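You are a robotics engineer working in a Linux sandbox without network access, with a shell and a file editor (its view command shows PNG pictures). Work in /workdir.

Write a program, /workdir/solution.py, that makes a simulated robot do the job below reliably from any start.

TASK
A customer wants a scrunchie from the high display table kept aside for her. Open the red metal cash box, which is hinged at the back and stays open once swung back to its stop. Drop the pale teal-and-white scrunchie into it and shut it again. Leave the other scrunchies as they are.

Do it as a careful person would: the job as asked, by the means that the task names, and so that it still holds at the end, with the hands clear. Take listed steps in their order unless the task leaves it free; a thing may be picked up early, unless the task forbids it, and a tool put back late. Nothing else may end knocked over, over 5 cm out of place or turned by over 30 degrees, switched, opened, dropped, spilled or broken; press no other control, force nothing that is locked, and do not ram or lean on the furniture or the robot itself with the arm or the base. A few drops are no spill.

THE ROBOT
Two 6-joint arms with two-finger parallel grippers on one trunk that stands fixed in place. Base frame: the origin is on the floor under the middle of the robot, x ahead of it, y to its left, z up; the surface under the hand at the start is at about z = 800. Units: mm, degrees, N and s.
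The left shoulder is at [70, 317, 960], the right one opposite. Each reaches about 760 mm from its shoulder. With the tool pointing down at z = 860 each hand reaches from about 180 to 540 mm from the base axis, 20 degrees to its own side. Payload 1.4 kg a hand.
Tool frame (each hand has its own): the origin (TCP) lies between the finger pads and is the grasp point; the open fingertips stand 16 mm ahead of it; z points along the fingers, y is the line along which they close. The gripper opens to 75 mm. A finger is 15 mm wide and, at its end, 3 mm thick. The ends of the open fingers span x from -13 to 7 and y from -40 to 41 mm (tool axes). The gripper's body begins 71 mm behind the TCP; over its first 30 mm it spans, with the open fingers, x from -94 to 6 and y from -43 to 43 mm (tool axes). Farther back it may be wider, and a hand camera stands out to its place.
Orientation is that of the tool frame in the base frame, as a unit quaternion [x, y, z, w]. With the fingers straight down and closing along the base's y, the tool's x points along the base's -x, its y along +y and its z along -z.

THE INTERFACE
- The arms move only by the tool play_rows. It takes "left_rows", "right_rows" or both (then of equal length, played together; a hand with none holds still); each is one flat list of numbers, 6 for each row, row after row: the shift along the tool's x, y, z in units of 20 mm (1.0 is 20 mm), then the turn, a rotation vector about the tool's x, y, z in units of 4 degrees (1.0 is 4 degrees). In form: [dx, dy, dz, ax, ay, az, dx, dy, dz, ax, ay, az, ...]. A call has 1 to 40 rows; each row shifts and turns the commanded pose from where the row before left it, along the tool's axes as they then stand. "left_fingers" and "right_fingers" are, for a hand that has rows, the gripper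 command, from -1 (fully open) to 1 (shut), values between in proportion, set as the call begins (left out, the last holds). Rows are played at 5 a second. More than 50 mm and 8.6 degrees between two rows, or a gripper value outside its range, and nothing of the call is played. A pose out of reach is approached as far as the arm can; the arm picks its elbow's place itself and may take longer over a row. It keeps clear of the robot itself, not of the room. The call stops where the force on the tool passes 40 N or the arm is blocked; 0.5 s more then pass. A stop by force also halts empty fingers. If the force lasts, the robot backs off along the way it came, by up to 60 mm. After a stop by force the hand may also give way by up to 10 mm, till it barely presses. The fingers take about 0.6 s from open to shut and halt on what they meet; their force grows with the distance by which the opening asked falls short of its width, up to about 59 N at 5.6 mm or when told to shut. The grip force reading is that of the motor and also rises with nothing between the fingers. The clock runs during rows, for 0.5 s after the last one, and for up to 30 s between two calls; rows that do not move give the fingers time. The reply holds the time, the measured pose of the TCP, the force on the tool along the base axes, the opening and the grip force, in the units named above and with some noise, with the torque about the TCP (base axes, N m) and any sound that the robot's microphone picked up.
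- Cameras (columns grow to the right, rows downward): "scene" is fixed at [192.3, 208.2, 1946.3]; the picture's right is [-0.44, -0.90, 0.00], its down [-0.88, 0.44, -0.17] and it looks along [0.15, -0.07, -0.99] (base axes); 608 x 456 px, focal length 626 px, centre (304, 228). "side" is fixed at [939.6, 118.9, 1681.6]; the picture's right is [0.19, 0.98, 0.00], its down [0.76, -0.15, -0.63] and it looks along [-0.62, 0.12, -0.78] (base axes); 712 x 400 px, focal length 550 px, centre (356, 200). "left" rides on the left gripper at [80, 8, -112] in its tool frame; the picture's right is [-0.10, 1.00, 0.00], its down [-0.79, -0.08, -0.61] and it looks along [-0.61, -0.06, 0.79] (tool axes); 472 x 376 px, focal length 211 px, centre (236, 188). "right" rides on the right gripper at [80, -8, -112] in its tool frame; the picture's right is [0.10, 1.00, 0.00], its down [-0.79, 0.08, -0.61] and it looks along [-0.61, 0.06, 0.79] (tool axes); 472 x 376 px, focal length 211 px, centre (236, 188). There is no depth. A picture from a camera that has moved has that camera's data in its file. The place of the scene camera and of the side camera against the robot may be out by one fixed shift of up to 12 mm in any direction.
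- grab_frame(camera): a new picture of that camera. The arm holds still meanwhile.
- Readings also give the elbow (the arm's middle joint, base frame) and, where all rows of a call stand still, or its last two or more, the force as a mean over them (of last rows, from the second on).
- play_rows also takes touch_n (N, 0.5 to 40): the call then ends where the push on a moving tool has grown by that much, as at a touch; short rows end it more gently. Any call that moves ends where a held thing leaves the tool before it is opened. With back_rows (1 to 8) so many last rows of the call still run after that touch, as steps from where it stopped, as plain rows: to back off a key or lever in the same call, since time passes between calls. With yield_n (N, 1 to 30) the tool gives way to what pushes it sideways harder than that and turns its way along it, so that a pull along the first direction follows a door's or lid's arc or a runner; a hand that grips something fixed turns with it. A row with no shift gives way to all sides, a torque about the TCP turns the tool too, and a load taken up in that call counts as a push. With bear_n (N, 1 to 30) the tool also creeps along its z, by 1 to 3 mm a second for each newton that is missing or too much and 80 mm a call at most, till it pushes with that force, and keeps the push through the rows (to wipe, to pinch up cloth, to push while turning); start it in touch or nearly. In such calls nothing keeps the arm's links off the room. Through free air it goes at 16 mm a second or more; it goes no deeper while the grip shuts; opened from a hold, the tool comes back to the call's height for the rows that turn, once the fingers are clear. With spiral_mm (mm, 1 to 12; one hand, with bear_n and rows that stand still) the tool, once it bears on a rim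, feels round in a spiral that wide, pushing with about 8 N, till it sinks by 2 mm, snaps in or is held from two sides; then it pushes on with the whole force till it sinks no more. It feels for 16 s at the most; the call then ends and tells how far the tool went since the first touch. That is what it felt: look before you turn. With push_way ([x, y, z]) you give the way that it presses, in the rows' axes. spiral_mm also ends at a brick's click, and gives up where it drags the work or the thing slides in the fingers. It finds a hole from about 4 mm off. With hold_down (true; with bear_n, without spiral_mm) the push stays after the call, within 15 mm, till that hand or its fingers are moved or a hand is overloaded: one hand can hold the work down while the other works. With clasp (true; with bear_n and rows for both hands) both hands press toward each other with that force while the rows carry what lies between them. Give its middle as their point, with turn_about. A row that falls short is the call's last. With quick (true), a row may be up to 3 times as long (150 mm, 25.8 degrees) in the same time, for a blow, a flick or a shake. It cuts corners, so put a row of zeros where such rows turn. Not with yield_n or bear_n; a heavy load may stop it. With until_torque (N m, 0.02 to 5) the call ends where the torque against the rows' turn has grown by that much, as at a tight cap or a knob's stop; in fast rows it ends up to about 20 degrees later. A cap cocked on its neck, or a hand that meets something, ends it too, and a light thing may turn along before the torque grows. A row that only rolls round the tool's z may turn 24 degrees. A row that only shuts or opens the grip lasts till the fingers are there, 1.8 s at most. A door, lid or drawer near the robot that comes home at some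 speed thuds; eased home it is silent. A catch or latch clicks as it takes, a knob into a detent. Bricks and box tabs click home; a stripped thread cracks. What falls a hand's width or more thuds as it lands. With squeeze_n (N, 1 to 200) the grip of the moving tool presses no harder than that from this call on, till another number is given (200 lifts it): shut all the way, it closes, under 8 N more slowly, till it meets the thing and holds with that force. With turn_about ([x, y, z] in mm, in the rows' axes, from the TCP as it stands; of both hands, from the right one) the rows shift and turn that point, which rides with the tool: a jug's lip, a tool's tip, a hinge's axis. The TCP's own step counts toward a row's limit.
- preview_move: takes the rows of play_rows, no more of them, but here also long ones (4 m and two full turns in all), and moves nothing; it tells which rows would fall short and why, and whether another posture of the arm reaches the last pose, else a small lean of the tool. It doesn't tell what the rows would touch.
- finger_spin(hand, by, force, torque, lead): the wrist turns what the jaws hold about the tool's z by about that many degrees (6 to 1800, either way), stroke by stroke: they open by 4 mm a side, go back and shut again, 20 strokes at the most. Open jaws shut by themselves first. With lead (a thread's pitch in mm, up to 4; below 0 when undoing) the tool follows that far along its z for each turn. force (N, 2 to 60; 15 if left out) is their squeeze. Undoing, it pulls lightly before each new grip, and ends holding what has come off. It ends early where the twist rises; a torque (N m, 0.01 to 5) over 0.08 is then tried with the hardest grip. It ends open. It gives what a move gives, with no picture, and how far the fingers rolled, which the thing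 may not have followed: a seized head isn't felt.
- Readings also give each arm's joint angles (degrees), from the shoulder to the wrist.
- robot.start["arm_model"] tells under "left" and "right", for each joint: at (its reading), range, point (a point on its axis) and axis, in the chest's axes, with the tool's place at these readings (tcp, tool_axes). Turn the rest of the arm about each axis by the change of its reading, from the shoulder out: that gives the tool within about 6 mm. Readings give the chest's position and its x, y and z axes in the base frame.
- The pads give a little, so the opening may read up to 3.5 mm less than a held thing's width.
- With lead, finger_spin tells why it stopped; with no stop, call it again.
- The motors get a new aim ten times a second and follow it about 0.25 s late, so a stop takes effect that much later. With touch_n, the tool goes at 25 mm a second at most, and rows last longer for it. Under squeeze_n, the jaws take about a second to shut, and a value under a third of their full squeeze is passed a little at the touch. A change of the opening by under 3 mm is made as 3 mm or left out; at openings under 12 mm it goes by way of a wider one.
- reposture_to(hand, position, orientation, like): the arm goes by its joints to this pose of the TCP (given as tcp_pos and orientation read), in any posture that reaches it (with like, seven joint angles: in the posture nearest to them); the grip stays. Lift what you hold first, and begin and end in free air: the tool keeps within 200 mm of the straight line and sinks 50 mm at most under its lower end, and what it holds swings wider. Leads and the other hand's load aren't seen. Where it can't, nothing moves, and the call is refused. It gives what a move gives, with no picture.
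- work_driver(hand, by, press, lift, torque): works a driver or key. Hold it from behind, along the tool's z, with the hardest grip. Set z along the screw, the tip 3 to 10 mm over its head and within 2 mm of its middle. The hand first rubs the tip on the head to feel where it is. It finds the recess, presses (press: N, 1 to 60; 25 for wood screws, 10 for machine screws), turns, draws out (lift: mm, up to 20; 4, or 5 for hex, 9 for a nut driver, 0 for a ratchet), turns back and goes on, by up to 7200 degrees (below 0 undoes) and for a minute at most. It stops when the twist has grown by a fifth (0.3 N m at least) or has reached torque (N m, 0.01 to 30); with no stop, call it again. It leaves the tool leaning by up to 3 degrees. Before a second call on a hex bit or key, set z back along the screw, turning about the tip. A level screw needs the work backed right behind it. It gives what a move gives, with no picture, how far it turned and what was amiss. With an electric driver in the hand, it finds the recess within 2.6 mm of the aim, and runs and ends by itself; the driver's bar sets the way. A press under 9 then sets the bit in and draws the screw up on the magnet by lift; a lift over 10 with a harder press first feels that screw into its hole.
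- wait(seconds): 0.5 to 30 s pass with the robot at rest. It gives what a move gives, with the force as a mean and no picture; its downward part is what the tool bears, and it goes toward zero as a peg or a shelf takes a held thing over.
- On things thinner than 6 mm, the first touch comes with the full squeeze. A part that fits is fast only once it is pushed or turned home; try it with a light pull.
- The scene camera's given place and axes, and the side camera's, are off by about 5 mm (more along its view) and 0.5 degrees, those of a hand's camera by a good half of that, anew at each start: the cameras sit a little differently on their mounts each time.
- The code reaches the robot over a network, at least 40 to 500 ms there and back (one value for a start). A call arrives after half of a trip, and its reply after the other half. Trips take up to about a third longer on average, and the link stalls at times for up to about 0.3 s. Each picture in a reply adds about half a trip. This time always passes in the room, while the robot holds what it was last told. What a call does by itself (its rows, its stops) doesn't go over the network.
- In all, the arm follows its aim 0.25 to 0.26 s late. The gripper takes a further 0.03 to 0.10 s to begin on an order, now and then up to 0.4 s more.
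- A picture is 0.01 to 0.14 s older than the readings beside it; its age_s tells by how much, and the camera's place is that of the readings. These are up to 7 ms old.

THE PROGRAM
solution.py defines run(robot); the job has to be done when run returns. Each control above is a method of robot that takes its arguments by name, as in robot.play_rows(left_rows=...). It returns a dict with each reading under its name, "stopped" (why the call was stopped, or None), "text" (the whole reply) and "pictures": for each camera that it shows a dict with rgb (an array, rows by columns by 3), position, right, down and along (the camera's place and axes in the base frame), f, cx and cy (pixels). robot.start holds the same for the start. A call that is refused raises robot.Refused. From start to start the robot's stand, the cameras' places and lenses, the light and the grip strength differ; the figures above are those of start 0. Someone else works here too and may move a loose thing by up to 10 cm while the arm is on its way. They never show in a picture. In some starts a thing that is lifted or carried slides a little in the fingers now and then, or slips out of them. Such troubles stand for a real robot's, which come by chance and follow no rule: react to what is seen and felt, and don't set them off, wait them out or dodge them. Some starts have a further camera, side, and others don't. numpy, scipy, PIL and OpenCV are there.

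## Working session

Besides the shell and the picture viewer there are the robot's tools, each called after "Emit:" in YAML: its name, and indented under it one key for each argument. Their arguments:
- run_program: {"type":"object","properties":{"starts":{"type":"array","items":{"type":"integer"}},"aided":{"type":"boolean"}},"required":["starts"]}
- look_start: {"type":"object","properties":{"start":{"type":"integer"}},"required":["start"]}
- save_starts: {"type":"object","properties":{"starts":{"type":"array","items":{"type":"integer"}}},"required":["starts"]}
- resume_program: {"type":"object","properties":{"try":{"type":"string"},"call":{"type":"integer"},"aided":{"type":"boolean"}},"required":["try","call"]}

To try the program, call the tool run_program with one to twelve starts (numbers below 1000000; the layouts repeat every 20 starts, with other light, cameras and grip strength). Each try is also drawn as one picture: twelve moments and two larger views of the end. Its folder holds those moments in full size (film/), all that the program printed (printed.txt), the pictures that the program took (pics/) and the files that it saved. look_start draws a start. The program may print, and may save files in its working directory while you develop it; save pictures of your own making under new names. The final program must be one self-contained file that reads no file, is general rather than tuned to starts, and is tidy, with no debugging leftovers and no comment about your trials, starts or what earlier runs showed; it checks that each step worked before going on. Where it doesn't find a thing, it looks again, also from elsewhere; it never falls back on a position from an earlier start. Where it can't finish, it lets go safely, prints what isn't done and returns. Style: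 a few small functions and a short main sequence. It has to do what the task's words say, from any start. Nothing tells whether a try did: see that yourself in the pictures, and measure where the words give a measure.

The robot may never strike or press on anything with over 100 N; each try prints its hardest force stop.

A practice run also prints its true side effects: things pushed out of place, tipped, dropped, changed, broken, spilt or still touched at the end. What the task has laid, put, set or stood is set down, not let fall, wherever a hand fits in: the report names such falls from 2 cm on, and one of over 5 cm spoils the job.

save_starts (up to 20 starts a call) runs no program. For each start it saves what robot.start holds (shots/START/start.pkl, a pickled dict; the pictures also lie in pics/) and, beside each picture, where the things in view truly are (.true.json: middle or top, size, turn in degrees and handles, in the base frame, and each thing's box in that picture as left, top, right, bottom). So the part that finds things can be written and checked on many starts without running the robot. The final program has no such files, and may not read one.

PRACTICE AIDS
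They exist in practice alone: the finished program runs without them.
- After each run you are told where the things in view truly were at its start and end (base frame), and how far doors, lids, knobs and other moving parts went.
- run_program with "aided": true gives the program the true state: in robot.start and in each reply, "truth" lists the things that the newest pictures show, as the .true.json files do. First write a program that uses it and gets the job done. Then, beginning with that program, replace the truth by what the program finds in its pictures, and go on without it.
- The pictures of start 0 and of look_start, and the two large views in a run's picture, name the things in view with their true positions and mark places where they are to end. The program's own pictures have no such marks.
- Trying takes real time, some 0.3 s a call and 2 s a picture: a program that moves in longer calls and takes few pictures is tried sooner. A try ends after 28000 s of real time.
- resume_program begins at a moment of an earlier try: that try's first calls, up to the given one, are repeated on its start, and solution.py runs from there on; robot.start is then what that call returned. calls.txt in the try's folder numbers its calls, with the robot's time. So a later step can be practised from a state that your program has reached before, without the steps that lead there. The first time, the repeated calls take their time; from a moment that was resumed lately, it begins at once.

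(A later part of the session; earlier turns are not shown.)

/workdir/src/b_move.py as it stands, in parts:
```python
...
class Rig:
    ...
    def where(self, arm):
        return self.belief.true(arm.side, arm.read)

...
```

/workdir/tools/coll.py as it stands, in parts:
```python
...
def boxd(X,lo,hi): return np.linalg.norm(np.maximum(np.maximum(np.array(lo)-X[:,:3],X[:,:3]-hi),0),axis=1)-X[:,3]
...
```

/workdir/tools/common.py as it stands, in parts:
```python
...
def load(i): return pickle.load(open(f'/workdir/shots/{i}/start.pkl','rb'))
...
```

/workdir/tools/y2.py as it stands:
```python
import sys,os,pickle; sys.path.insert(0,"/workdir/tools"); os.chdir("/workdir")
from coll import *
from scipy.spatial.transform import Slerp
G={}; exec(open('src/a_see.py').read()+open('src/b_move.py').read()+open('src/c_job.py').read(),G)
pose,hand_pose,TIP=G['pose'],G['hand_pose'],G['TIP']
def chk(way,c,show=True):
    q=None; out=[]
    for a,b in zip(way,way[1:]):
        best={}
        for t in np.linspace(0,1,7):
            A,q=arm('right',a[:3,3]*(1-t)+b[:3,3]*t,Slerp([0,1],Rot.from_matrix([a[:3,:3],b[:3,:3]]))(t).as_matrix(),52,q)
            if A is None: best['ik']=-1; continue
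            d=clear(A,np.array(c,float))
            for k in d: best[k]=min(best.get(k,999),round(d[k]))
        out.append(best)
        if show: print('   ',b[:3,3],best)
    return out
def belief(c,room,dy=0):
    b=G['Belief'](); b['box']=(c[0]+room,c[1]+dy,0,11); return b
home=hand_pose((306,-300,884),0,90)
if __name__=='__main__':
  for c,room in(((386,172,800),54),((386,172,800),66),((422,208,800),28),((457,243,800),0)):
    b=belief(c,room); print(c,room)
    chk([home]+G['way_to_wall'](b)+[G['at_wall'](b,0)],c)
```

```bash
cd /workdir/tools; cat > y4.py <<'E'
from y2 import *
D=[d for d in pickle.load(open('view/probe.pkl','rb')) if d[2] is not None and (d[1]=='ok' or 'body' in d[1])]
y=np.array(['body' in d[1] for d in D]); X=[d[2] for d in D]
def dist(th): return np.array([min(boxd(A,(-200,-425,700),(th[0],425,th[1])).min(), boxd(A,(-200,-th[3],700),(th[2],th[3],th[4])).min()) for A in X])
def loss(th):
    d=dist(th[:5])-th[5]; return np.logaddexp(0,np.where(y,d,-d)/4).sum()
from scipy.optimize import minimize
best=None
for t0 in ([159,857,60,100,1000,10],[159,857,30,300,1000,10],[159,857,80,60,1200,10],[159,857,0,100,900,20]):
    r=minimize(loss,t0,method='Powell',options=dict(maxiter=6,xtol=.02)); d=dist(r.x[:5])-r.x[5]
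    print(r.x,round(r.fun,1),((d<0)!=y).sum())
    if best is None or r.fun<best.fun: best=r
d=dist(best.x[:5])-best.x[5]
for i in np.flatnonzero((d<0)!=y): print(np.array(D[i][0]),y[i],round(d[i]))
E
python3 y4.py
```

```text
[ 143. 1022. -305.  314. 1739.  -29.] 207.0 82
[ 177.  946.   14.  304. 1160.  -22.] 220.0 71
[ 140. 1023. -203. -135. 1203.  -28.] 207.4 79
[128. 883.  -8. 166. 948.   9.] 511.8 79
[224. 129. 893.  20.  34.  63.] False -4
[212.  34. 885.  49.  32. -22.] False -4
[198. -47. 911.  42.  21. -29.] False -4
[ 156. -139.  948.   76.   43.  -29.] True 21
[ 116. -160.  922.   25.   74.  -40.] True 13
[ 117.  -67. 1008.   18.   24.  -29.] True 13
[ 167. -119.  957.   58.   34.  -26.] True 13
[ 220. -128.  911.   68.   37.    9.] True 30
[231.  96. 904.  16.  36.  65.] False -2
[ 148. -154.  931.   67.   40.  -28.] True 7
[ 209. -125.  940.   59.   40.  -11.] True 24
[ 173. -148. 1051.   45.   20.  -11.] True 13
[ 198. -147.  948.   18.   27.   69.] False -2
[ 188. -118.  933.   28.   40.  -38.] True 6
[123. -44. 929.  30.  38. -23.] True 4
[ 187. -177.  926.   82.   31.    3.] True 21
[ 187. -106.  985.   55.   32.    3.] True 13
[150. -19. 928.  64.  31.  36.] False -2
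[ 138. -166.  992.   45.   31.    1.] True 13
[ 121. -117.  908.   80.   63.  -13.] True 1
[ 187. -175.  944.   31.   31.   24.] True 11
[ 127. -172.  939.   39.   44.    0.] True 13
[155.  -9. 898.  20.  55.  45.] False -2
[ 166. -109.  949.   23.   33.  -32.] True 13
[ 165. -154.  991.   55.   22.   64.] False -6
[190.  -3. 882.  51.  27. -39.] False -4
[276.  67. 874.  61.  23.  39.] True 33
[175. -87. 967.  71.  25.  10.] True 13
[190.  94. 903.  36.  30.  23.] False -2
[205.  -7. 913.  25.  32.   4.] False -2
[ 208. -167.  985.   79.   29.   20.] True 29
[164.  21. 916.  50.  29.  84.] False -4
[167. -89. 930.  80.  38.  36.] True 13
[210.  69. 916.  16.  26. -22.] False -2
[224.  46. 939.  52.  20. -22.] False -1
[ 165. -174. 1017.   68.   29.  -39.] True 0
[126. -44. 903.  33.  49. -26.] False -2
[ 193. -144.  938.   70.   51.   33.] True 13
[156. -79. 888.  45.  56.   4.] False -2
[181. -25. 887.  26.  35.  15.] False -2
[ 200. -142.  945.   36.   36.   91.] False -1
[278.  74. 868.  36.  33.  83.] False -6
[ 187. -143.  929.   64.   24.    6.] True 1
[ 164. -118.  931.   29.   40.   68.] False -2
[ 137. -101.  900.   46.   38.   27.] False -2
[ 120. -171.  937.   38.   49.    3.] True 13
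[ 116. -112.  974.   64.   35.  -14.] True 13
[ 113. -108.  888.   47.   32.   18.] False -2
[207.  89. 928.  48.  23. -37.] False -2
[ 142. -144.  947.   77.   34.   52.] True 13
[ 177. -170.  963.   24.   52.  -24.] True 13
[202.  76. 920.  17.  25.   5.] False -2
[ 113. -151. 1034.   77.   28.    6.] True 13
[ 208. -102.  919.   59.   29.   21.] True 13
[246.  81. 912.  25.  27. -19.] False -2
[191. 103. 930.  48.  25.   5.] False -2
[ 166. -134.  883.   19.   50.    1.] False -2
[ 133. -161.  994.   36.   21.   -1.] True 13
[196.  -3. 881.  29.  43.   3.] False -2
[207.  68. 866.  16.  42. -26.] False -3
[ 211. -136.  942.   67.   27.   24.] True 13
[ 203. -156.  915.   43.   35.   30.] True 9
[215. 102. 956.  31.  25.  77.] False -2
[ 183. -142.  927.   51.   49.   14.] True 13
[ 149. -109.  922.   36.   41.   65.] False -2
[ 172. -128.  902.   64.   37.   24.] True 3
[198.  36. 883.  37.  42. -23.] False -2
[162.  38. 925.  75.  26. -12.] False -2
[ 145. -143. 1015.   76.   30.   -4.] True 13
[ 162. -101.  942.   32.   38.   81.] False -2
[ 149. -102.  955.   68.   30.   -7.] True 13
[163. -65. 932.  33.  24. -14.] False -2
[ 154. -177.  913.   50.   72.   24.] True 13
[188. -56. 884.  20.  31. -30.] False -4
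[168. -14. 923.  28.  26.  11.] False -2
[131. -96. 927.  38.  41.  66.] False -2
[ 115. -135.  937.   68.   29.  -22.] True 1
[225. -34. 888.  66.  25. -25.] False -3
[ 139.  -33. 1066.   23.   21.   -5.] True 20
[272. 127. 915.  27.  26.  53.] False -1
[182. -88. 883.  19.  31.  -2.] False -4
[190. -35. 913.  56.  25.  13.] False -2
```

```bash
cd /workdir && cat mk.sh mkx.sh && wc -l src/*.py && cat src/a_see.py
```

```text
cd /workdir/src; cat a_see.py b_move.py c_job.py z_dev.py > ../solution.py; python3 -c "import ast;ast.parse(open('../solution.py').read())"
cd /workdir/src; cat a_see.py b_move.py c_job.py x_exp.py z_dev.py > ../solution.py; python3 -c "import ast;ast.parse(open('../solution.py').read())"
   359 src/a_see.py
   337 src/a_see_v10.py
   348 src/a_see_v11.py
   354 src/a_see_v12.py
   127 src/b_move.py
   116 src/b_move_v8.py
   561 src/c_job.py
   204 src/c_job_v1.py
   488 src/c_job_v10.py
   517 src/c_job_v11.py
   525 src/c_job_v12.py
   207 src/c_job_v2.py
   397 src/c_job_v3.py
   432 src/c_job_v4.py
   470 src/c_job_v5.py
   465 src/c_job_v6.py
   467 src/c_job_v7.py
   482 src/c_job_v8.py
   485 src/c_job_v9.py
    19 src/x_drop.py
    27 src/x_exp.py
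    24 src/x_fric.py
    10 src/x_open.py
    53 src/z_dev.py
  7474 total
"""Open the red cash box, put the teal scrunchie into it and shut it again.

Lengths are in mm, angles in degrees and poses are 4 x 4 matrices. The box's own frame has its
origin under its middle, x toward the hinge, y to the left and z up.
"""
import copy

import cv2
import numpy as np
from numpy.linalg import inv, norm
from scipy.spatial import ConvexHull
from scipy.spatial.transform import Rotation


# ---------------------------------------------------------------- geometry

def pose(shift=(0, 0, 0), turn=(0, 0, 0)):
    matrix = np.eye(4)
    matrix[:3, :3] = cv2.Rodrigues(np.radians(np.array(turn, float)))[0]
    matrix[:3, 3] = shift
    return matrix


def apply(matrix, points):
    return np.asarray(points, float) @ matrix[:3, :3].T + matrix[:3, 3]


def turn_about(point, turn):
    return pose(point, turn) @ pose(np.negative(point))


def turn_of(matrix):
    return Rotation.from_matrix(matrix[:3, :3]).as_rotvec(degrees=True)


def hand_pose(place, heading, pitch, roll=0, point=(0, 0, 0)):
    """The pose that puts a point of the tool at a place, pointing `pitch` below the horizon."""
    return (pose(place, (0, 0, heading)) @ pose(turn=(0, 90 + pitch, 0))
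            @ pose(turn=(0, 0, roll)) @ pose(-np.array(point)))


class Solid:
    """A convex shape, given by its corners."""

    def __init__(self, corners):
        hull = ConvexHull(corners)
        self.planes = hull.equations
        pairs = [(f, g, np.delete(hull.simplices[f], k)) for f, others in enumerate(hull.neighbors)
                 for k, g in enumerate(others) if f < g]
        self.faces = np.array([(f, g) for f, g, _ in pairs])
        self.ends = hull.points[[ends for _, _, ends in pairs]]

    def hit(self, eye, rays):
        """Which of the rays from the eye meet the shape."""
        slope = rays @ self.planes[:, :3].T + 1e-12
        reach = -(self.planes @ np.append(eye, 1)) / slope
        return np.where(slope < 0, reach, 0).max(-1) < np.where(slope > 0, reach, np.inf).min(-1)

    def outline(self, eye, step):
        """Points on the outline as seen from the eye, each with the way out of the shape."""
        facing = (self.planes @ np.append(eye, 1) > 0)[self.faces]
        points, outs = [], []
        for edge in np.flatnonzero(facing[:, 0] != facing[:, 1]):
            a, b = self.ends[edge]
            count = int(norm(b - a) / step + 0.7)
            out = np.cross(a - eye, b - a)
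            out *= np.sign(out @ self.planes[self.faces[edge], :3].sum(0)) / norm(out)
            points += [a + (b - a) * (k + 0.5) / count for k in range(count)]
            outs += [out] * count
        return np.reshape(points, (-1, 3)), np.reshape(outs, (-1, 3))


def shell(*levels):
    """A shape from level rectangles with cut corners: (height, half depth, half width, cut)."""
    return Solid([(sx * (depth - cx), sy * (width - cy), z) for z, depth, width, cut in levels
                  for sx in (-1, 1) for sy in (-1, 1) for cx, cy in ((cut, 0), (0, cut))])


def fingers(opening):
    """Tip and root of both fingers, in the tool frame."""
    waist = [(-26.5, 0, -14.5), (8, 0, -14.5), (8, 6.3, -14.5)]
    tip = [(-1.7, 0, 15.6), (-9.7, 0, 9.3), (-20.9, 0, -5.8), (8, 0, 15), (8, 0.9, 14.5), (8, 3.7, 0)]
    root = [(-41.2, 0, -37.5), (-51, 0, -53.2), (8, 0, -53.2), (8, 22.5, -53.2)]
    return [Solid((np.array(waist + piece) + (0, opening / 2, 0)) * (1, side, 1))
            for side in (1, -1) for piece in (tip, root)]


BODY = shell((0, 75.7, 115.8, 1.3), (53, 83.2, 125, 5.4))
LID = shell((53, 83.2, 125, 5.4), (76, 81.8, 122.9, 6), (81.4, 73.4, 110.4, 4))
LIP = Solid([(x, y, z) for x in (-89, -82) for y in (-35, 35) for z in (57, 65)])
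LOCK = Solid([(x, 11 * np.cos(a), 31.7 + 11 * np.sin(a)) for a in np.arange(20) * np.pi / 10
              for x in (-81, -83)])
HINGE = np.array([84.5, 0, 54])
HEEL = np.array([75.7, 0, 0])
LID_STOP = 105
LID_FACE = [(x, y, 70) for x in range(-60, 61, 20) for y in range(-100, 101, 20)]
SCRUNCHIE = Solid([(r * np.cos(a), r * np.sin(a), z) for a in np.arange(20) * np.pi / 10
                   for r, z in ((34, -14), (44, -5), (44, 5), (34, 14))])
PALM = Solid([(x, y, z) for x in (-94, 16) for y in (-62, 62) for z in (-100, -53)])
CAMERA = Solid([(x, y, z) for x in (-80, 105) for y in (-34, 34) for z in (-170, -95)])
TABLE = 800
MIDDLE = np.array([380, 200, 900])  # of the space that the hands work in


# ---------------------------------------------------------------- what is known

class Belief:
    """Best values and joint spread of where the things are and how far the robot's data are off."""

    SPREAD = {"box": (300, 300, 4, 40), "lid": (1,), "tilt": (0.05,),
              "scrunchie": (300, 300, 100), "ruffle": (2,), "lean": (1, 1),
              "scene": (8, 8, 10, 0.5, 0.5, 0.5), "side": (8, 8, 10, 0.5, 0.5, 0.5),
              **{hand + part: spread for hand in ("left", "right") for part, spread in (
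                  ("", (3, 3, 3, 0.3, 0.3, 0.3)), (" arm", (4, 4, 4, 1.2, 1.2, 1.2)),
                  (" wrist", (3, 3, 3, 2.5, 2.5, 2.5)))}}

    def __init__(self):
        ends = np.cumsum([len(spread) for spread in self.SPREAD.values()])
        self.index = {name: np.arange(end - len(spread), end)
                      for (name, spread), end in zip(self.SPREAD.items(), ends)}
        self.values = np.zeros(ends[-1])
        self["box"], self["scrunchie"] = (*MIDDLE[:2], 0, 0), MIDDLE
        self.cov = np.diag(np.concatenate(list(self.SPREAD.values())) ** 2.0)

    def __getitem__(self, name):
        return self.values[self.index[name]]

    def __setitem__(self, name, value):
        self.values[self.index[name]] = value

    def copy(self):
        twin = copy.copy(self)
        twin.values, twin.cov = self.values.copy(), self.cov.copy()
        return twin

    def loosen(self, name, spread):
        self.cov[self.index[name], self.index[name]] += np.square(spread)

    def reset(self, name, value, spread):
        self[name] = value
        self.cov[self.index[name], :] = self.cov[:, self.index[name]] = 0
        self.loosen(name, spread)

    def fitted(self, prior, misfit, names, scale):
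        """Robust Gauss-Newton steps from here that weigh `misfit` (pixels) against the prior."""
        result, firmness = self.copy(), inv(prior.cov)
        for _ in range(3):
            error = misfit(result)
            slopes = np.zeros((len(error), len(self.values)))
            for i in np.concatenate([self.index[name] for name in names]):
                result.values[i] += 0.01
                slopes[:, i] = (misfit(result) - error) / 0.01
                result.values[i] -= 0.01
            weights = min(1, 40 / len(error)) / (scale ** 2 + error ** 2)
            result.cov = inv(firmness + slopes.T * weights @ slopes)
            result.values -= result.cov @ (slopes.T @ (weights * error)
                                           + firmness @ (result.values - prior.values))
        return result

    def spot(self):
        x, y, z, heading = self["box"]
        return pose((x, y, TABLE + z), (0, 0, heading))

    def box(self):
        return self.spot() @ turn_about(HEEL, (0, self["tilt"][0], 0))

    def lid(self, angle=None):
        angle = self["lid"][0] if angle is None else angle
        return self.box() @ turn_about(HINGE, (0, angle, 0))

    def scrunchie(self):
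        size = 1 + self["ruffle"][0] / 100
        return pose(self["scrunchie"], (*self["lean"], 0)) @ np.diag([size, size, size, 1])

    def errors(self, hand):
        """The two poses between which a read tool pose is put to give the true one."""
        arm, wrist = self[hand + " arm"], self[hand + " wrist"]
        return pose(MIDDLE + arm[:3], arm[3:]) @ pose(-MIDDLE), pose(wrist[:3], wrist[3:])

    def true(self, hand, read):
        arm, wrist = self.errors(hand)
        return arm @ read @ wrist

    def read(self, hand, true):
        arm, wrist = self.errors(hand)
        return inv(arm) @ true @ inv(wrist)


# ---------------------------------------------------------------- seeing

def redness(rgb):
    r, g, b = np.moveaxis(np.log(rgb + 12), -1, 0)
    return np.clip((r - g - abs(g - b) - 0.1) / 0.5, 0, 1)


def plainness(rgb):
    return 1 - redness(rgb)


def tealness(rgb):
    """Weighted up, as teal makes only a part of the scrunchie's pattern."""
    r, g, b = np.moveaxis(np.log(rgb + 25), -1, 0)
    return 2.5 * np.clip((g - r) / 0.1, 0, 1) * np.clip((g - b + 0.07) / 0.06, 0, 1) * (rgb[..., 1] > 45)


def paleness(rgb):
    """Teal and white alike, as against pink, yellow and dark; bare wood counts too."""
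    r, g, b = np.moveaxis(np.log(rgb + 25), -1, 0)
    return (np.clip((0.14 + g - (r + b) / 2) / 0.08, 0, 1) * np.clip((0.42 - g + b) / 0.15, 0, 1)
            * np.clip((rgb[..., 1] - 30) / 40, 0, 1))


def coolness(rgb):
    """Teal more than white, and white more than bare wood."""
    r, g, b = np.moveaxis(np.log(rgb + 25), -1, 0)
    return np.clip((np.minimum(g, b) - r + 0.42) / 0.35, 0, 1) * np.clip((rgb[..., 1] - 30) / 40, 0, 1)


def darkness(rgb):
    return np.clip(5 - np.log(rgb.max(-1) + 25), 0, 1)


def camera_pose(picture):
    matrix = pose(picture["position"])
    axes = np.transpose([picture[axis] for axis in ("right", "down", "along")])
    matrix[:3, :3] = Rotation.from_matrix(axes).as_matrix()
    return matrix


class View:
    """A picture, and how things would show in it for a given belief."""

    def __init__(self, name, picture, arm=None, other=None):
        self.name, self.rgb = name, picture["rgb"].astype(np.float32)
        self.focal, self.centre = picture["f"], np.array([picture["cx"], picture["cy"]]) - 0.5
        self.read, self.arm = camera_pose(picture), arm
        self.unknowns, self.gripper = [name], []
        if arm:
            self.unknowns += [name + " arm", name + " wrist"]
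            self.gripper = [(solid, self.tool) for solid in fingers(arm.width) + [PALM]]
        if other:
            self.gripper += [(solid, lambda belief: belief.true(other.side, other.read))
                             for solid in fingers(other.width) + [PALM, CAMERA]]

    def tool(self, belief):
        return belief.true(self.name, self.read @ inv(self.arm.mount))

    def camera(self, belief):
        given = self.tool(belief) @ self.arm.mount if self.arm else self.read
        return given @ pose(belief[self.name][:3], belief[self.name][3:])

    def pixels(self, belief, frame, points):
        seen = apply(inv(self.camera(belief)) @ frame(belief), points)
        return self.centre + self.focal * seen[:, :2] / np.maximum(seen[:, 2:], 1)

    def scale(self, belief, place):
        """Pixels per mm at a place."""
        return self.focal / norm(place - self.camera(belief)[:3, 3])

    def within(self, pixels):
        return np.all((pixels > 5) & (pixels < np.array(self.rgb.shape[1::-1]) - 6), axis=1)

    def shade(self, belief, frame, points, colour, hiders=()):
        """How much of a colour shows at those of the points that are in view, from 0 to 1."""
        at = self.pixels(belief, frame, points).astype(np.float32)
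        seen = self.within(at) & ~self.covered(belief, [*self.gripper, *hiders], at)
        shades = colour(cv2.remap(self.rgb, at[None], None, cv2.INTER_LINEAR))[0]
        return (shades[seen].sum() + 0.1) / (seen.sum() + 0.2)

    def covered(self, belief, parts, pixels):
        rays = np.insert((pixels - self.centre) / self.focal, 2, 1, axis=-1)
        hit = np.zeros(pixels.shape[:-1], bool)
        for solid, frame in parts:
            eye = inv(frame(belief)) @ self.camera(belief)
            hit |= solid.hit(eye[:3, 3], rays @ eye[:3, :3].T)
        return hit

    def outline(self, belief, parts, blockers):
        """For each part, the points of the common outline that are in plain view, with normals."""
        found = []
        for part in parts:
            solid, frame = part
            eye = (inv(frame(belief)) @ self.camera(belief))[:3, 3]
            points, outs = solid.outline(eye, max(2, 3 * norm(eye) / self.focal))
            at = self.pixels(belief, frame, points)
            normals = self.pixels(belief, frame, points + outs * 0.1) - at
            normals /= norm(normals, axis=1)[:, None] + 1e-9
            keep = self.within(at)
            others = [other for other in parts if other is not part] + blockers
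            for margin, hiders in ((3, others), (0.3, others), (-3, blockers)):
                keep &= ~self.covered(belief, hiders, at + margin * normals)
            found.append((frame, points[keep], normals[keep]))
        return found

    def edges(self, colour, at, normals, reach):
        """Where the colour ends along each normal, in pixels from `at`; NaN where it does not."""
        steps = np.arange(-reach - 3, reach + 3.1, 0.5)
        grid = (at[:, None] + steps[:, None] * normals[:, None]).astype(np.float32)
        line = cv2.remap(self.rgb, grid, None, cv2.INTER_LINEAR, borderMode=cv2.BORDER_REPLICATE)
        shade = colour(line)
        drop = (shade[:, :-12] + shade[:, 2:-10] - shade[:, 10:-2] - shade[:, 12:]) / 2
        best = drop.argmax(1)
        window = line[np.arange(len(at))[:, None], best[:, None] + np.arange(13)]
        inside, outside = window[:, :3].mean(1)[:, None], window[:, 10:].mean(1)[:, None]
        share = (((window[:, 2:11] - outside) * (inside - outside)).sum(2)
                 / (((inside - outside) ** 2).sum(2) + 1e-6))
        offset = steps[best + 2] - 0.25 + np.clip(share, 0, 1).sum(1) / 2
        return np.where(drop.max(1) > 0.3, offset, np.nan)

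    def search(self, belief, parts, colour, reach):
        """Slides the parts' shadow over the picture; gives the best score (0 to 1) and shift."""
        cell = 4
        shade = cv2.resize(colour(self.rgb), None, fx=1 / cell, fy=1 / cell,
                           interpolation=cv2.INTER_AREA) * 2 - 1
        grid = np.moveaxis(np.indices(shade.shape)[::-1], 0, -1) * cell + (cell - 1) / 2
        shade[self.covered(belief, self.gripper, grid)] = 0
        shadow = self.covered(belief, parts, grid).astype(np.float32)
        border = cv2.dilate(shadow, np.ones((5, 5))) - shadow
        if not shadow.any() or not border.any():
            return 0, np.zeros(2)
        pad = int(reach / cell)
        scores = cv2.matchTemplate(np.pad(shade, pad),
                                   shadow / shadow.sum() - border / border.sum(), cv2.TM_CCORR)
        _, score, _, where = cv2.minMaxLoc(scores)
        return score / 2, (np.array(where) - pad) * cell

    def fit(self, prior, parts, colour, names, shift=(0, 0), reaches=(12, 7, 4, 3), grain=0.6, hiders=()):
        """Lays the parts' outline on the colour's edges; gives the belief and the share that fits."""
        blockers = [part for part in (*self.gripper, *hiders) if part not in parts]
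        belief, share = prior, 0
        for reach in reaches:
            outline = self.outline(belief, parts, blockers)
            normals = np.concatenate([n for _, _, n in outline])

            def place(guess):
                return np.concatenate([self.pixels(guess, frame, p) for frame, p, _ in outline])

            if len(normals) < 12:
                return prior, 0
            at = place(belief) + shift
            offsets = self.edges(colour, at, normals, reach)
            good = np.isfinite(offsets)
            if good.sum() < 10:
                return prior, 0

            def misfit(guess):
                return (((place(guess) - at) * normals).sum(1) - offsets)[good]

            if np.any(shift):
                belief = belief.fitted(prior, lambda guess: (place(guess) - at).ravel(),
                                       names + self.unknowns, 5)
            belief = belief.fitted(prior, misfit, names + self.unknowns, max(grain, reach / 5))
            share, shift = np.sum(abs(misfit(belief)) < 2.5 * grain) / len(good), (0, 0)
        return belief, share


BOX_PARTS = [(BODY, Belief.box), (LID, Belief.lid), (LIP, Belief.lid)]
LOCK_PARTS = [(LOCK, Belief.box)]
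SCRUNCHIE_PARTS = [(SCRUNCHIE, Belief.scrunchie)]
```

```bash
cd /workdir && cat src/b_move.py && cat src/z_dev.py
```

```text
# ---------------------------------------------------------------- moving

class Unfinished(Exception):
    """A step that could not be done."""


class Arm:
    STIFFNESS = (80, 80, 80, 80, 10, 10, 10)  # of each joint, in N m per radian

    def __init__(self, side, start):
        self.side, self.model, self.chest = side, start["arm_model"][side], pose(start["chest position"])
        self.note(start)
        self.aim = self.home = self.read
        self.mount = inv(self.read) @ camera_pose(start["pictures"][side])

    def note(self, reply):
        self.read = pose(reply[self.side + "_tcp_pos"])
        self.read[:3, :3] = Rotation.from_quat(reply[self.side + "_orientation"]).as_matrix()
        self.width, self.force = reply[self.side + "_width"], np.array(reply[self.side + "_ft_force"])
        self.angles = np.array(reply[self.side + "_joint angles"])

    def strain(self, force, torque=(0, 0, 0)):
        """What to put before the command so that the soft joints exert this force and torque."""
        chain, strain = self.chest, np.eye(4)
        for point, axis, turn, stiffness in zip(self.model["point"], self.model["axis"],
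                                                self.angles - self.model["at"], self.STIFFNESS):
            at, along = apply(chain, point), chain[:3, :3] @ axis
            load = along @ (np.cross(self.read[:3, 3] - at, force) / 1000 + torque)
            strain = strain @ turn_about(at, along * np.degrees(load / stiffness))
            chain = chain @ turn_about(point, np.multiply(axis, turn))
        return strain


def rows_between(start, goal, count):
    """Rows for a straight line with an even turn."""
    step, turn = (goal - start)[:3, 3] / count, turn_of(inv(start) @ goal) / count
    return [np.append(step @ (start @ pose(turn=turn * k))[:3, :3] / 20, turn / 4)
            for k in range(count)]


def shifted(matrix, shift):
    return pose(shift) @ matrix


def jaws(opening):
    return 1 - opening / 37.5


class Rig:
    """The robot together with the belief about it and its surroundings."""

    def __init__(self, robot):
        self.robot, self.belief, self.clicked, self.spot = robot, Belief(), False, None
        self.left, self.right = Arm("left", robot.start), Arm("right", robot.start)
        self.fixed = [name for name in ("scene", "side") if name in robot.start["pictures"]]
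        self.view("right")

    def accept(self, belief):
        """Takes over a new belief; tells whether there was one."""
        self.belief = belief or self.belief
        return belief is not None

    def where(self, arm):
        return self.belief.true(arm.side, arm.read)

    def view(self, camera):
        """A new picture; a hand's camera is first checked against the fingers that it sees."""
        arm = {"left": self.left, "right": self.right}.get(camera)
        reply = self.robot.grab_frame(camera=camera)
        self.clicked |= "click" in reply["text"]
        view = View(camera, reply["pictures"][camera], arm, None if arm is self.left else self.left)
        if arm and arm.width > 40:
            belief, share = view.fit(self.belief, view.gripper[:4], darkness, [], reaches=(10, 6, 3, 3))
            if share > 0.45:
                self.belief = belief
        if arm:
            self.belief.loosen(camera + " wrist", (0.8, 0.8, 0.8, 0.3, 0.3, 0.3))
        return view

    def play(self, paths, step=30, turn=6, still=0, **options):
        """Takes each arm through its list of poses (as read); tells whether all rows were played."""
        rows = {arm: [] for arm in paths}
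        for goals in zip(*paths.values()):
            count = 1 + int(max(max(norm((goal - arm.aim)[:3, 3]) / step,
                                    norm(turn_of(inv(arm.aim) @ goal)) / turn)
                                for arm, goal in zip(paths, goals)))
            for arm, goal in zip(paths, goals):
                rows[arm] += rows_between(arm.aim, goal, count)
                arm.aim = goal
        flat = {arm.side + "_rows": np.ravel(rows[arm]).tolist() + [0.0] * 6 * still for arm in paths}
        for first in range(0, len(next(iter(flat.values()))), 240):
            reply = self.robot.play_rows(
                **{name: numbers[first:first + 240] for name, numbers in flat.items()}, **options)
            for arm in (self.left, self.right):
                arm.note(reply)
            self.clicked |= "click" in reply["text"]
            if reply["stopped"] or "out of reach" in reply["text"]:
                for arm in paths:
                    arm.aim = arm.read
                return False
        return True

    def move(self, arm, *goals, **options):
        return self.play({arm: [self.belief.read(arm.side, goal) for goal in goals]}, **options)

    def grip(self, arm, opening, **options):
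        options[arm.side + "_fingers"] = jaws(opening)
        self.play({arm: [arm.aim]}, still=5, **options)

    def push(self, arm, calm, force, **options):
        """Lets the hand press from a calm command with a force given in the box's axes."""
        self.play({arm: [arm.strain(self.belief.spot()[:3, :3] @ force) @ calm]}, still=1, **options)

    def relax(self, *arms):
        self.play({arm: [arm.read] for arm in arms}, step=8)

    def steepest(self, arm, path, pitches):
        """The first of the pitches at which the arm reaches all the poses of `path(pitch)`."""
        for pitch in pitches:
            goals = [arm.aim] + [self.belief.read(arm.side, goal) for goal in path(pitch)]
            rows = [rows_between(a, b, 1) for a, b in zip(goals, goals[1:])]
            reply = self.robot.preview_move(**{arm.side + "_rows": np.ravel(rows).tolist()})
            if "fall short" not in reply["text"]:
                break
        return pitch


# ---- development hooks
import pickle
np.set_printoptions(precision=1, suppress=True, linewidth=200)
LOG = []; OUT = []; FITS = []; TRUTH = {}
def SAY(*a): OUT.append(' '.join(f'{x:.1f}' if isinstance(x, float) else str(x) for x in a))
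def NOTE(what, view, fitted, parts, colour, score, shift, share):
    im = cv2.resize(view.rgb, None, fx=2, fy=2, interpolation=cv2.INTER_CUBIC).clip(0, 255); im = (255 * (im / 255.) ** .7).astype(np.uint8)
    for fr, p, n in view.outline(fitted, parts, view.gripper):
        if not len(p): continue
        at = view.pixels(fitted, fr, p); off = view.edges(colour, at, n, 3)
        for u, o in zip(at, off): cv2.circle(im, tuple(np.int32(((u + .5) * 2 - .5) * 8)), 10, (0, 255, 0) if abs(o) < 1.5 else (255, 255, 0) if np.isfinite(o) else (0, 128, 255), -1, cv2.LINE_AA, 3)
    k = len(FITS); FITS.append(k); cv2.imwrite(f'fit{k:03d}.jpg', im[..., ::-1])
    t = TRUTH.get('cash box'); e = ''
    if what == 'box':
        e = f"tilt {fitted['tilt'][0]:.1f} lid {fitted['lid'][0]:.1f}"
        if t: e += f"/{TRUTH.get('cash box lid', {}).get('now')} err {fitted['box'] - [*t['centre'][:2], 0, t['yaw'] + 90]}"
    else:
        e = f"{fitted['ruffle']} lean {fitted['lean']}"
        if 'ring' in TRUTH: e += f"/{TRUTH['ring']['tilt']} err {fitted['scrunchie'] - TRUTH['ring']['centre']}"
    SAY(f'  fit{k} {what[:3]} {view.name} {score:.2f} {shift} sh {share:.2f}', e)
def SHOW(rig, text):
    R = rig.belief.box()[:3, :3]; r = [x for x in LOG if 'left_ft_force' in x][-1]; t = TRUTH.get('cash box'); o = ''
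    for a in (rig.left, rig.right):
        if a is rig.left or text[:4] in ('stem', 'pull'):
            o += f" {a.side[0]} {apply(inv(rig.belief.box()) @ rig.where(a), TIP if a is rig.left else (0, a.width / 2, 16))} F{np.array(r.get(a.side + '_mean force', r[a.side + '_ft_force'])) @ R} w{a.width}"
            if text[:4] in ('stem', 'pull'):
                z = (inv(rig.belief.box()) @ rig.where(a))[:3, 2]; o += f" h{np.degrees(np.arctan2(z[1], z[0])):.0f}p{-np.degrees(np.arcsin(z[2])):.0f}"
    if t: o += f" box {(np.array(t['centre']) - TRUTH['c0']) @ R} {t['yaw'] + 79} {t['tilt']} lid {TRUTH.get('cash box lid', {}).get('now')}"
    SAY(text, o)
class Spy:
    def __init__(s, robot): s.r = robot; s.start = robot.start; s.Refused = robot.Refused; s.keep(robot.start)
    def keep(s, r):
        LOG.append(r)
        for t in r.get('truth', []):
            TRUTH[t['name']] = t
            if t['name'] == 'cash box': TRUTH.setdefault('c0', np.array(t['centre']))
        rings = [t for t in r.get('truth', []) if t['name'] == 'scrunchie']
        for t in rings if 'c0' in TRUTH else []:
            if min(norm(np.array(t['centre']) - TRUTH['c0'] * [1, 1, 0] - p) for p in ((1, 260, 943), (32, 359, 943), (70, 320, 971), (102, 226, 943), (128, 323, 943))) > 17: TRUTH['ring'] = t
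        if r is not s.start:
            for x in r['text'].split('\n'):
                if not x.startswith(('time', 'left_', 'right_', 'chest', 'left joints', 'right joints', 'every row', 'stops so far')) and 'taken' not in r: SAY('  !', len(LOG) - 1, x.replace('out of reach, approached as far as the arm can', 'OOR')[:100])
    def __getattr__(s, name):
        def call(**kw):
            r = getattr(s.r, name)(**kw); s.keep(r); return r
        return call
plain_run = run
def run(robot):
    try: plain_run(Spy(robot))
    finally:
        open('out.txt', 'w').write('\n'.join(OUT) + '\n'); pickle.dump(LOG, open('log.pkl', 'wb'))
```

```bash
cd /workdir && sed -n 1,300p src/c_job.py
```

```text
# ---------------------------------------------------------------- finding things

TIP = (3, 0, 16)
CLEAR = TABLE + 245  # the fingertips pass over the display at this height
ASIDE = hand_pose((210, 470, CLEAR), 10, 75)
LOOKOUTS = [hand_pose((260, 300, CLEAR + 60), 0, 85), hand_pose((260, 450, CLEAR + 60), 10, 85)]


def in_box(belief, place, heading, pitch, roll=0, point=TIP):
    return belief.box() @ hand_pose(place, heading, pitch, roll, point)


def likeliest(view, guesses, parts, colour, reach):
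    """The two guesses whose shadows suit the view best, each with its score and shift."""
    found = [(*view.search(guess, parts, colour, reach), guess) for guess in guesses]
    return sorted(found, key=lambda entry: -entry[0])[:2]


def box_guesses(belief, loose=(200, 200, 0, 20), lids=(0, LID_STOP), turns=range(-40, 41, 10)):
    for turn in turns:
        for lid in lids:
            guess = belief.copy()
            guess["box"] += (0, 0, 0, turn)
            guess.loosen("box", loose)
            guess.reset("lid", lid, 1)
            yield guess


def lid_agrees(view, belief):
    """How well the colour where an open lid would stand goes with the believed lid, from 0 to 1."""
    shut = [(LID, lambda known: known.lid(0))]
    red = view.shade(belief, lambda known: known.lid(LID_STOP), LID_FACE, redness, shut)
    return red if belief["lid"][0] > 50 else 1 - red


def match_box(view, guesses, reach):
    fits = [(score, *view.fit(guess, BOX_PARTS, redness, ["box", "lid", "tilt"], shift))
            for score, shift, guess in likeliest(view, guesses, BOX_PARTS, redness, reach)]
    score, fitted, share = max(fits, key=lambda fit: fit[0] + fit[2] + lid_agrees(view, fit[1]))
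    NOTE("box", view, fitted, BOX_PARTS, redness, score, [f'{f[0] + f[2]:.2f}+{lid_agrees(view, f[1]):.2f}' for f in fits], share)
    return fitted if score > 0.3 and share > 0.35 else None


def scrunchie_guesses(belief):
    for height in (15, 90, 165):
        guess = belief.copy()
        guess.reset("scrunchie", (*MIDDLE[:2], TABLE + height), (300, 300, 100))
        guess.reset("ruffle", 1, 2)
        guess.reset("lean", 0, 1)
        yield guess


def leaning_guesses(belief):
    yield belief
    for way in np.arange(6) * np.pi / 3:
        guess = belief.copy()
        guess.reset("lean", (35 * np.cos(way), 35 * np.sin(way)), 15)
        yield guess


def spot_scrunchie(view, guesses, reach):
    """Takes a bearing on the teal scrunchie; those from several views give its place."""
    def middle(belief):
        return view.pixels(belief, Belief.scrunchie, [(0, 0, 0)])[0]

    score, shift, guess = likeliest(view, guesses, SCRUNCHIE_PARTS, tealness, reach)[0]
    seen, scale = middle(guess) + shift, view.scale(guess, guess["scrunchie"])
    fitted = guess.fitted(guess, lambda belief: middle(belief) - seen, ["scrunchie", view.name], 10 * scale)
    NOTE("scrunchie", view, fitted, SCRUNCHIE_PARTS, paleness, score, shift, 0)
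    return fitted if score > 0.35 else None


def match_scrunchie(views, guesses):
    """Lays the ring's outline on all the views; of equally good fits, the most level one is taken."""
    fits = []
    for guess in guesses:
        shares = []
        for view in views:
            score, shift = view.search(guess, SCRUNCHIE_PARTS, tealness, 48)
            scale = view.scale(guess, guess["scrunchie"])
            colour = paleness if guess["scrunchie"][2] > TABLE + 60 else coolness
            guess, share = view.fit(guess, SCRUNCHIE_PARTS, colour, ["scrunchie", "ruffle", "lean"], shift,
                                    3 + scale * np.array([12, 6, 4, 3]), max(1, 2 * scale))
            shares.append(share if score > 0.3 else 0)
        fits.append((np.mean(shares) - norm(guess["lean"]) / 300, guess))
    quality, fitted = max(fits, key=lambda fit: fit[0])
    NOTE("scrunchie", view, fitted, SCRUNCHIE_PARTS, colour, score, ' '.join(f'{f[0]:.2f}' for f in fits), quality)
    return fitted if quality > 0.3 else None


def survey(rig, name, guesses, match):
    """Searches the whole of the fixed cameras' views for a thing, and failing that the hand's."""
    step_aside(rig)
    found = None
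    for view in map(rig.view, rig.fixed):
        found = (match(view, [found], 100) if found else match(view, guesses(rig.belief), 400)) or found
    for lookout in LOOKOUTS:
        if not found and rig.move(rig.left, lookout, still=1):
            found = match(rig.view("left"), guesses(rig.belief), 300)
    if not rig.accept(found):
        raise Unfinished(f"the {name} was not found")


def step_aside(rig):
    """Takes the left hand back, up and out of the fixed cameras' way."""
    hand = rig.where(rig.left)
    if hand[2, 3] < CLEAR - 30:
        hand = hand @ pose((0, 0, -20))
        rig.move(rig.left, hand, shifted(hand, (0, 0, CLEAR - hand[2, 3])), step=20)
    rig.move(rig.left, ASIDE)


def sight_box(rig, lids=(LID_STOP,)):
    """Checks the box with the hand's camera; tells whether it was near where it was believed."""
    view = rig.view("left")
    return rig.accept(match_box(view, box_guesses(rig.belief, (4, 4, 0, 1), lids, [0]), 40))


def sight_front(rig, arm, loose):
    """The same from close before the shut box, by its lock and its body, for its lid glares here."""
    view, guess = rig.view(arm.side), rig.belief.copy()
    guess.loosen("box", loose)
    score, shift = view.search(guess, LOCK_PARTS, plainness, 48)
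    guess, share = view.fit(guess, LOCK_PARTS, plainness, ["box"], shift, (4, 3, 2), 0.8)
    NOTE("box", view, guess, LOCK_PARTS, plainness, score, shift, share)
    return score > 0.3 and share > 0.5 and rig.accept(
        view.fit(guess, BOX_PARTS[:1], redness, ["box"], reaches=(6, 3, 3), hiders=BOX_PARTS)[0])


def sight_scrunchie(rig):
    view = rig.view("left")
    rig.belief.loosen("scrunchie", (1, 1, 0))
    return rig.accept(match_scrunchie([view], [rig.belief]))


def box_is_open(rig):
    """Brings the left hand over the box and finds out how it stands."""
    for side in (0, 0, 80, -40):
        rig.move(rig.left, in_box(rig.belief, (-80, side, 190), 0, 72), still=1)
        if sight_box(rig, (0, LID_STOP)):
            return rig.belief["lid"][0] > 50
        survey(rig, "cash box", box_guesses, match_box)
    raise Unfinished("the cash box was not made out from close by")


def line_up(rig, arm, goal, sight, far, near, tolerance):
    """Runs a hand up to `goal(near)` till it arrives true, for its joints stick and sag.

    Gives the shift that makes a command come true, or None if the target is lost.
    """
    lead = np.zeros(3)
    for _ in range(7):
        run_up = [shifted(goal(out), lead) for out in (far, near)]
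        if not (rig.move(arm, *run_up, step=7, still=2) and sight()):
            return None
        error = (goal(near) - rig.where(arm))[:3, 3]
        SAY('servo', error @ rig.belief.box()[:3, :3], lead)
        if np.all(abs(error @ rig.belief.box()[:3, :3]) < tolerance):
            break
        lead += 0.65 * error
    return (rig.belief.true(arm.side, arm.aim) - rig.where(arm))[:3, 3]


# ---------------------------------------------------------------- opening

PIVOT = (-2, 0, 16)  # the fingertips' upper corner
GRASP = np.array([-88, 0, 55])  # where it lies when they hold the lip
PROP = 52  # the right hand's opening while it brakes the box


def at_lip(belief, angle, pitch=51, out=0):
    """The hand's pose with the fingertips beside the lid's lip, or `out` mm short of it."""
    return belief.lid(angle) @ hand_pose((-85 - out, 0, 59), 0, pitch - angle, point=PIVOT)


def holds_lip(rig):
    return 65 < rig.left.width < 72.5


def pinch_lip(rig):
    """Takes the lip by its ends, which fit narrowly between the open fingers."""
    def goal(out):
        return at_lip(rig.belief, 0, out=out)

    def sight():
        return sight_front(rig, left, (1, 1, 0, 0.2))

    left = rig.left
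    rig.move(left, goal(45), still=1, left_fingers=-1)
    found = sight_front(rig, left, (6, 6, 0, 1.5))
    lead = line_up(rig, left, goal, sight, 28, 9, (5, 1.1, 2.5)) if found else None
    if lead is None:
        return False
    rig.move(left, shifted(goal(-3), lead), step=4, still=1)
    calm = left.aim
    rig.push(left, calm, (2, 0, 0), step=4)
    for _ in range(6):
        rig.push(left, calm, (4, 0, 0), step=4)
        if apply(inv(rig.belief.box()) @ rig.where(left), PIVOT)[2] < GRASP[2] + 1.8:
            break
        calm = shifted(calm, (0, 0, -1.5))
    rig.grip(left, 0, squeeze_n=200)
    rig.play({left: [calm]})
    SAY('pinch', rig.left.width, apply(inv(rig.belief.box()) @ rig.where(rig.left), PIVOT))
    return holds_lip(rig)


def follow_lip(rig, part):
    """Tells from the hand on the lip where the box is, and its "tilt" or else its "lid"'s angle."""
    belief, hand = rig.belief, rig.where(rig.left)
    lip, axis = apply(hand, PIVOT), HEEL if part == "tilt" else HINGE
    heights = np.array([apply(inv(belief.spot()), lip)[2], GRASP[2]]) - axis[2]
    now, shut = np.degrees(np.arcsin(np.clip(heights / norm(GRASP - axis), -1, 1)))
    belief.reset("tilt", 0, 0.05)
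    belief.reset("lid", 0, 0.05)
    belief.reset(part, now - shut, 0.8)
    belief["box"] = (*belief["box"][:3], np.degrees(np.arctan2(-hand[0, 1], hand[1, 1])))
    belief["box"] += np.append((lip - apply(belief.lid(), GRASP))[:2], (0, 0))


def lid_is_free(rig):
    """Tells whether the lid alone is lifted: the red inside then shows where the lock would be."""
    follow_lip(rig, "tilt")
    lock = [(-83, y, z) for y in range(-6, 7, 3) for z in range(26, 39, 3)]
    free = holds_lip(rig) and rig.view("left").shade(rig.belief, Belief.box, lock, redness) > 0.8
    SAY('foot', free, TRUTH.get('cash box lid', {}).get('now'))
    return free


def lift_lip(rig):
    """Lifts the lip a little, and far enough from the trunk for the right hand to get under it."""
    left, belief = rig.left, rig.belief
    follow_lip(rig, "tilt")
    room = pose((np.clip(450 - rig.spot[0, 3], 0, 100), 0, 0))
    raised = rig.spot @ room @ turn_about(HEEL, (0, 11, 0)) @ inv(belief.box()) @ rig.where(left)
    lead = np.array([0, 0, 10.0])
    for _ in range(4):
        rig.move(left, shifted(raised, lead), step=8, turn=3, still=2)
        error = (raised - rig.where(left))[:3, 3]
        SHOW(rig, f'tilt {error}')
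        if not holds_lip(rig) or np.all(abs(error) < (12, 12, 3)):
            break
        lead += 0.8 * error
    return holds_lip(rig)


def at_wall(belief, out, heading=24):
    """The right hand's pose with one fingertip on the table and one on the box, or `out` mm short."""
    return belief.spot() @ hand_pose((-72, 2, 47), heading, 25, 88, (0, PROP / 2, 16 + out))


def way_to_wall(belief):
    """The right hand's way there, close to the trunk and clear of the displays."""
    return [hand_pose((220, -280, 1000), 20, 75), hand_pose((160, -140, 1000), 40, 52),
            belief.spot() @ hand_pose((-205, -150, 140), 32, 45, 0, TIP),
            belief.spot() @ hand_pose((-170, -65, 120), 33, 38, 20, TIP), at_wall(belief, 75, 26)]


def prop_wall(rig):
    """Sets the right hand against the box's front, under the lip."""
    def goal(out):
        return at_wall(rig.belief, out)

    def sight():
        return sight_front(rig, rig.right, 0)

    follow_lip(rig, "tilt")
    lead = line_up(rig, rig.right, goal, sight, 50, 22, (10, 5, 3)) if sight() else None
    if lead is not None:
        rig.move(rig.right, shifted(goal(0), lead - (0, 0, 6)), step=5, still=1)
        rig.push(rig.right, rig.right.aim, (5, 0, -4), step=8)
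    SHOW(rig, 'stem3')
    return lead is not None and holds_lip(rig)


def pry(rig):
    """Draws the box against the right fingertip, which brakes its body, and lifts the lip harder."""
    left, right, axes = rig.left, rig.right, rig.belief.box()[:3, :3]
    start, post, moved, lift = left.read, right.read, np.zeros(3), 7
    for step in range(20):
        push = min(10 + 6 * step, 23)
        pull = left.strain(axes @ (-push - 1, 0, lift)) @ shifted(start, axes @ (moved * (1, 0, 1)))
        brake = right.strain(axes @ (push, 0.15 * push, -3 - 0.27 * push)) @ post
        done = rig.play({left: [pull], right: [brake]}, step=10, turn=2, still=2)
        jump = (left.read - start)[:3, 3] @ axes - moved
        moved += jump
        SHOW(rig, f'pull {push} {lift:.1f} {norm((right.aim - right.read)[:3, 3]):.0f}')
        gave = jump[2] > 7 or norm(jump) > 14 or moved[2] > 27
        if gave or not done or not holds_lip(rig) or lid_is_free(rig):
            break
        lift += 1.3 if jump[2] < 2.5 else 0.3
    rig.relax(left, right)
    SHOW(rig, f'pull end')


def free_catch(rig):
    """A firm catch outweighs the box, and then it takes both hands to free it."""
    right = rig.right
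```

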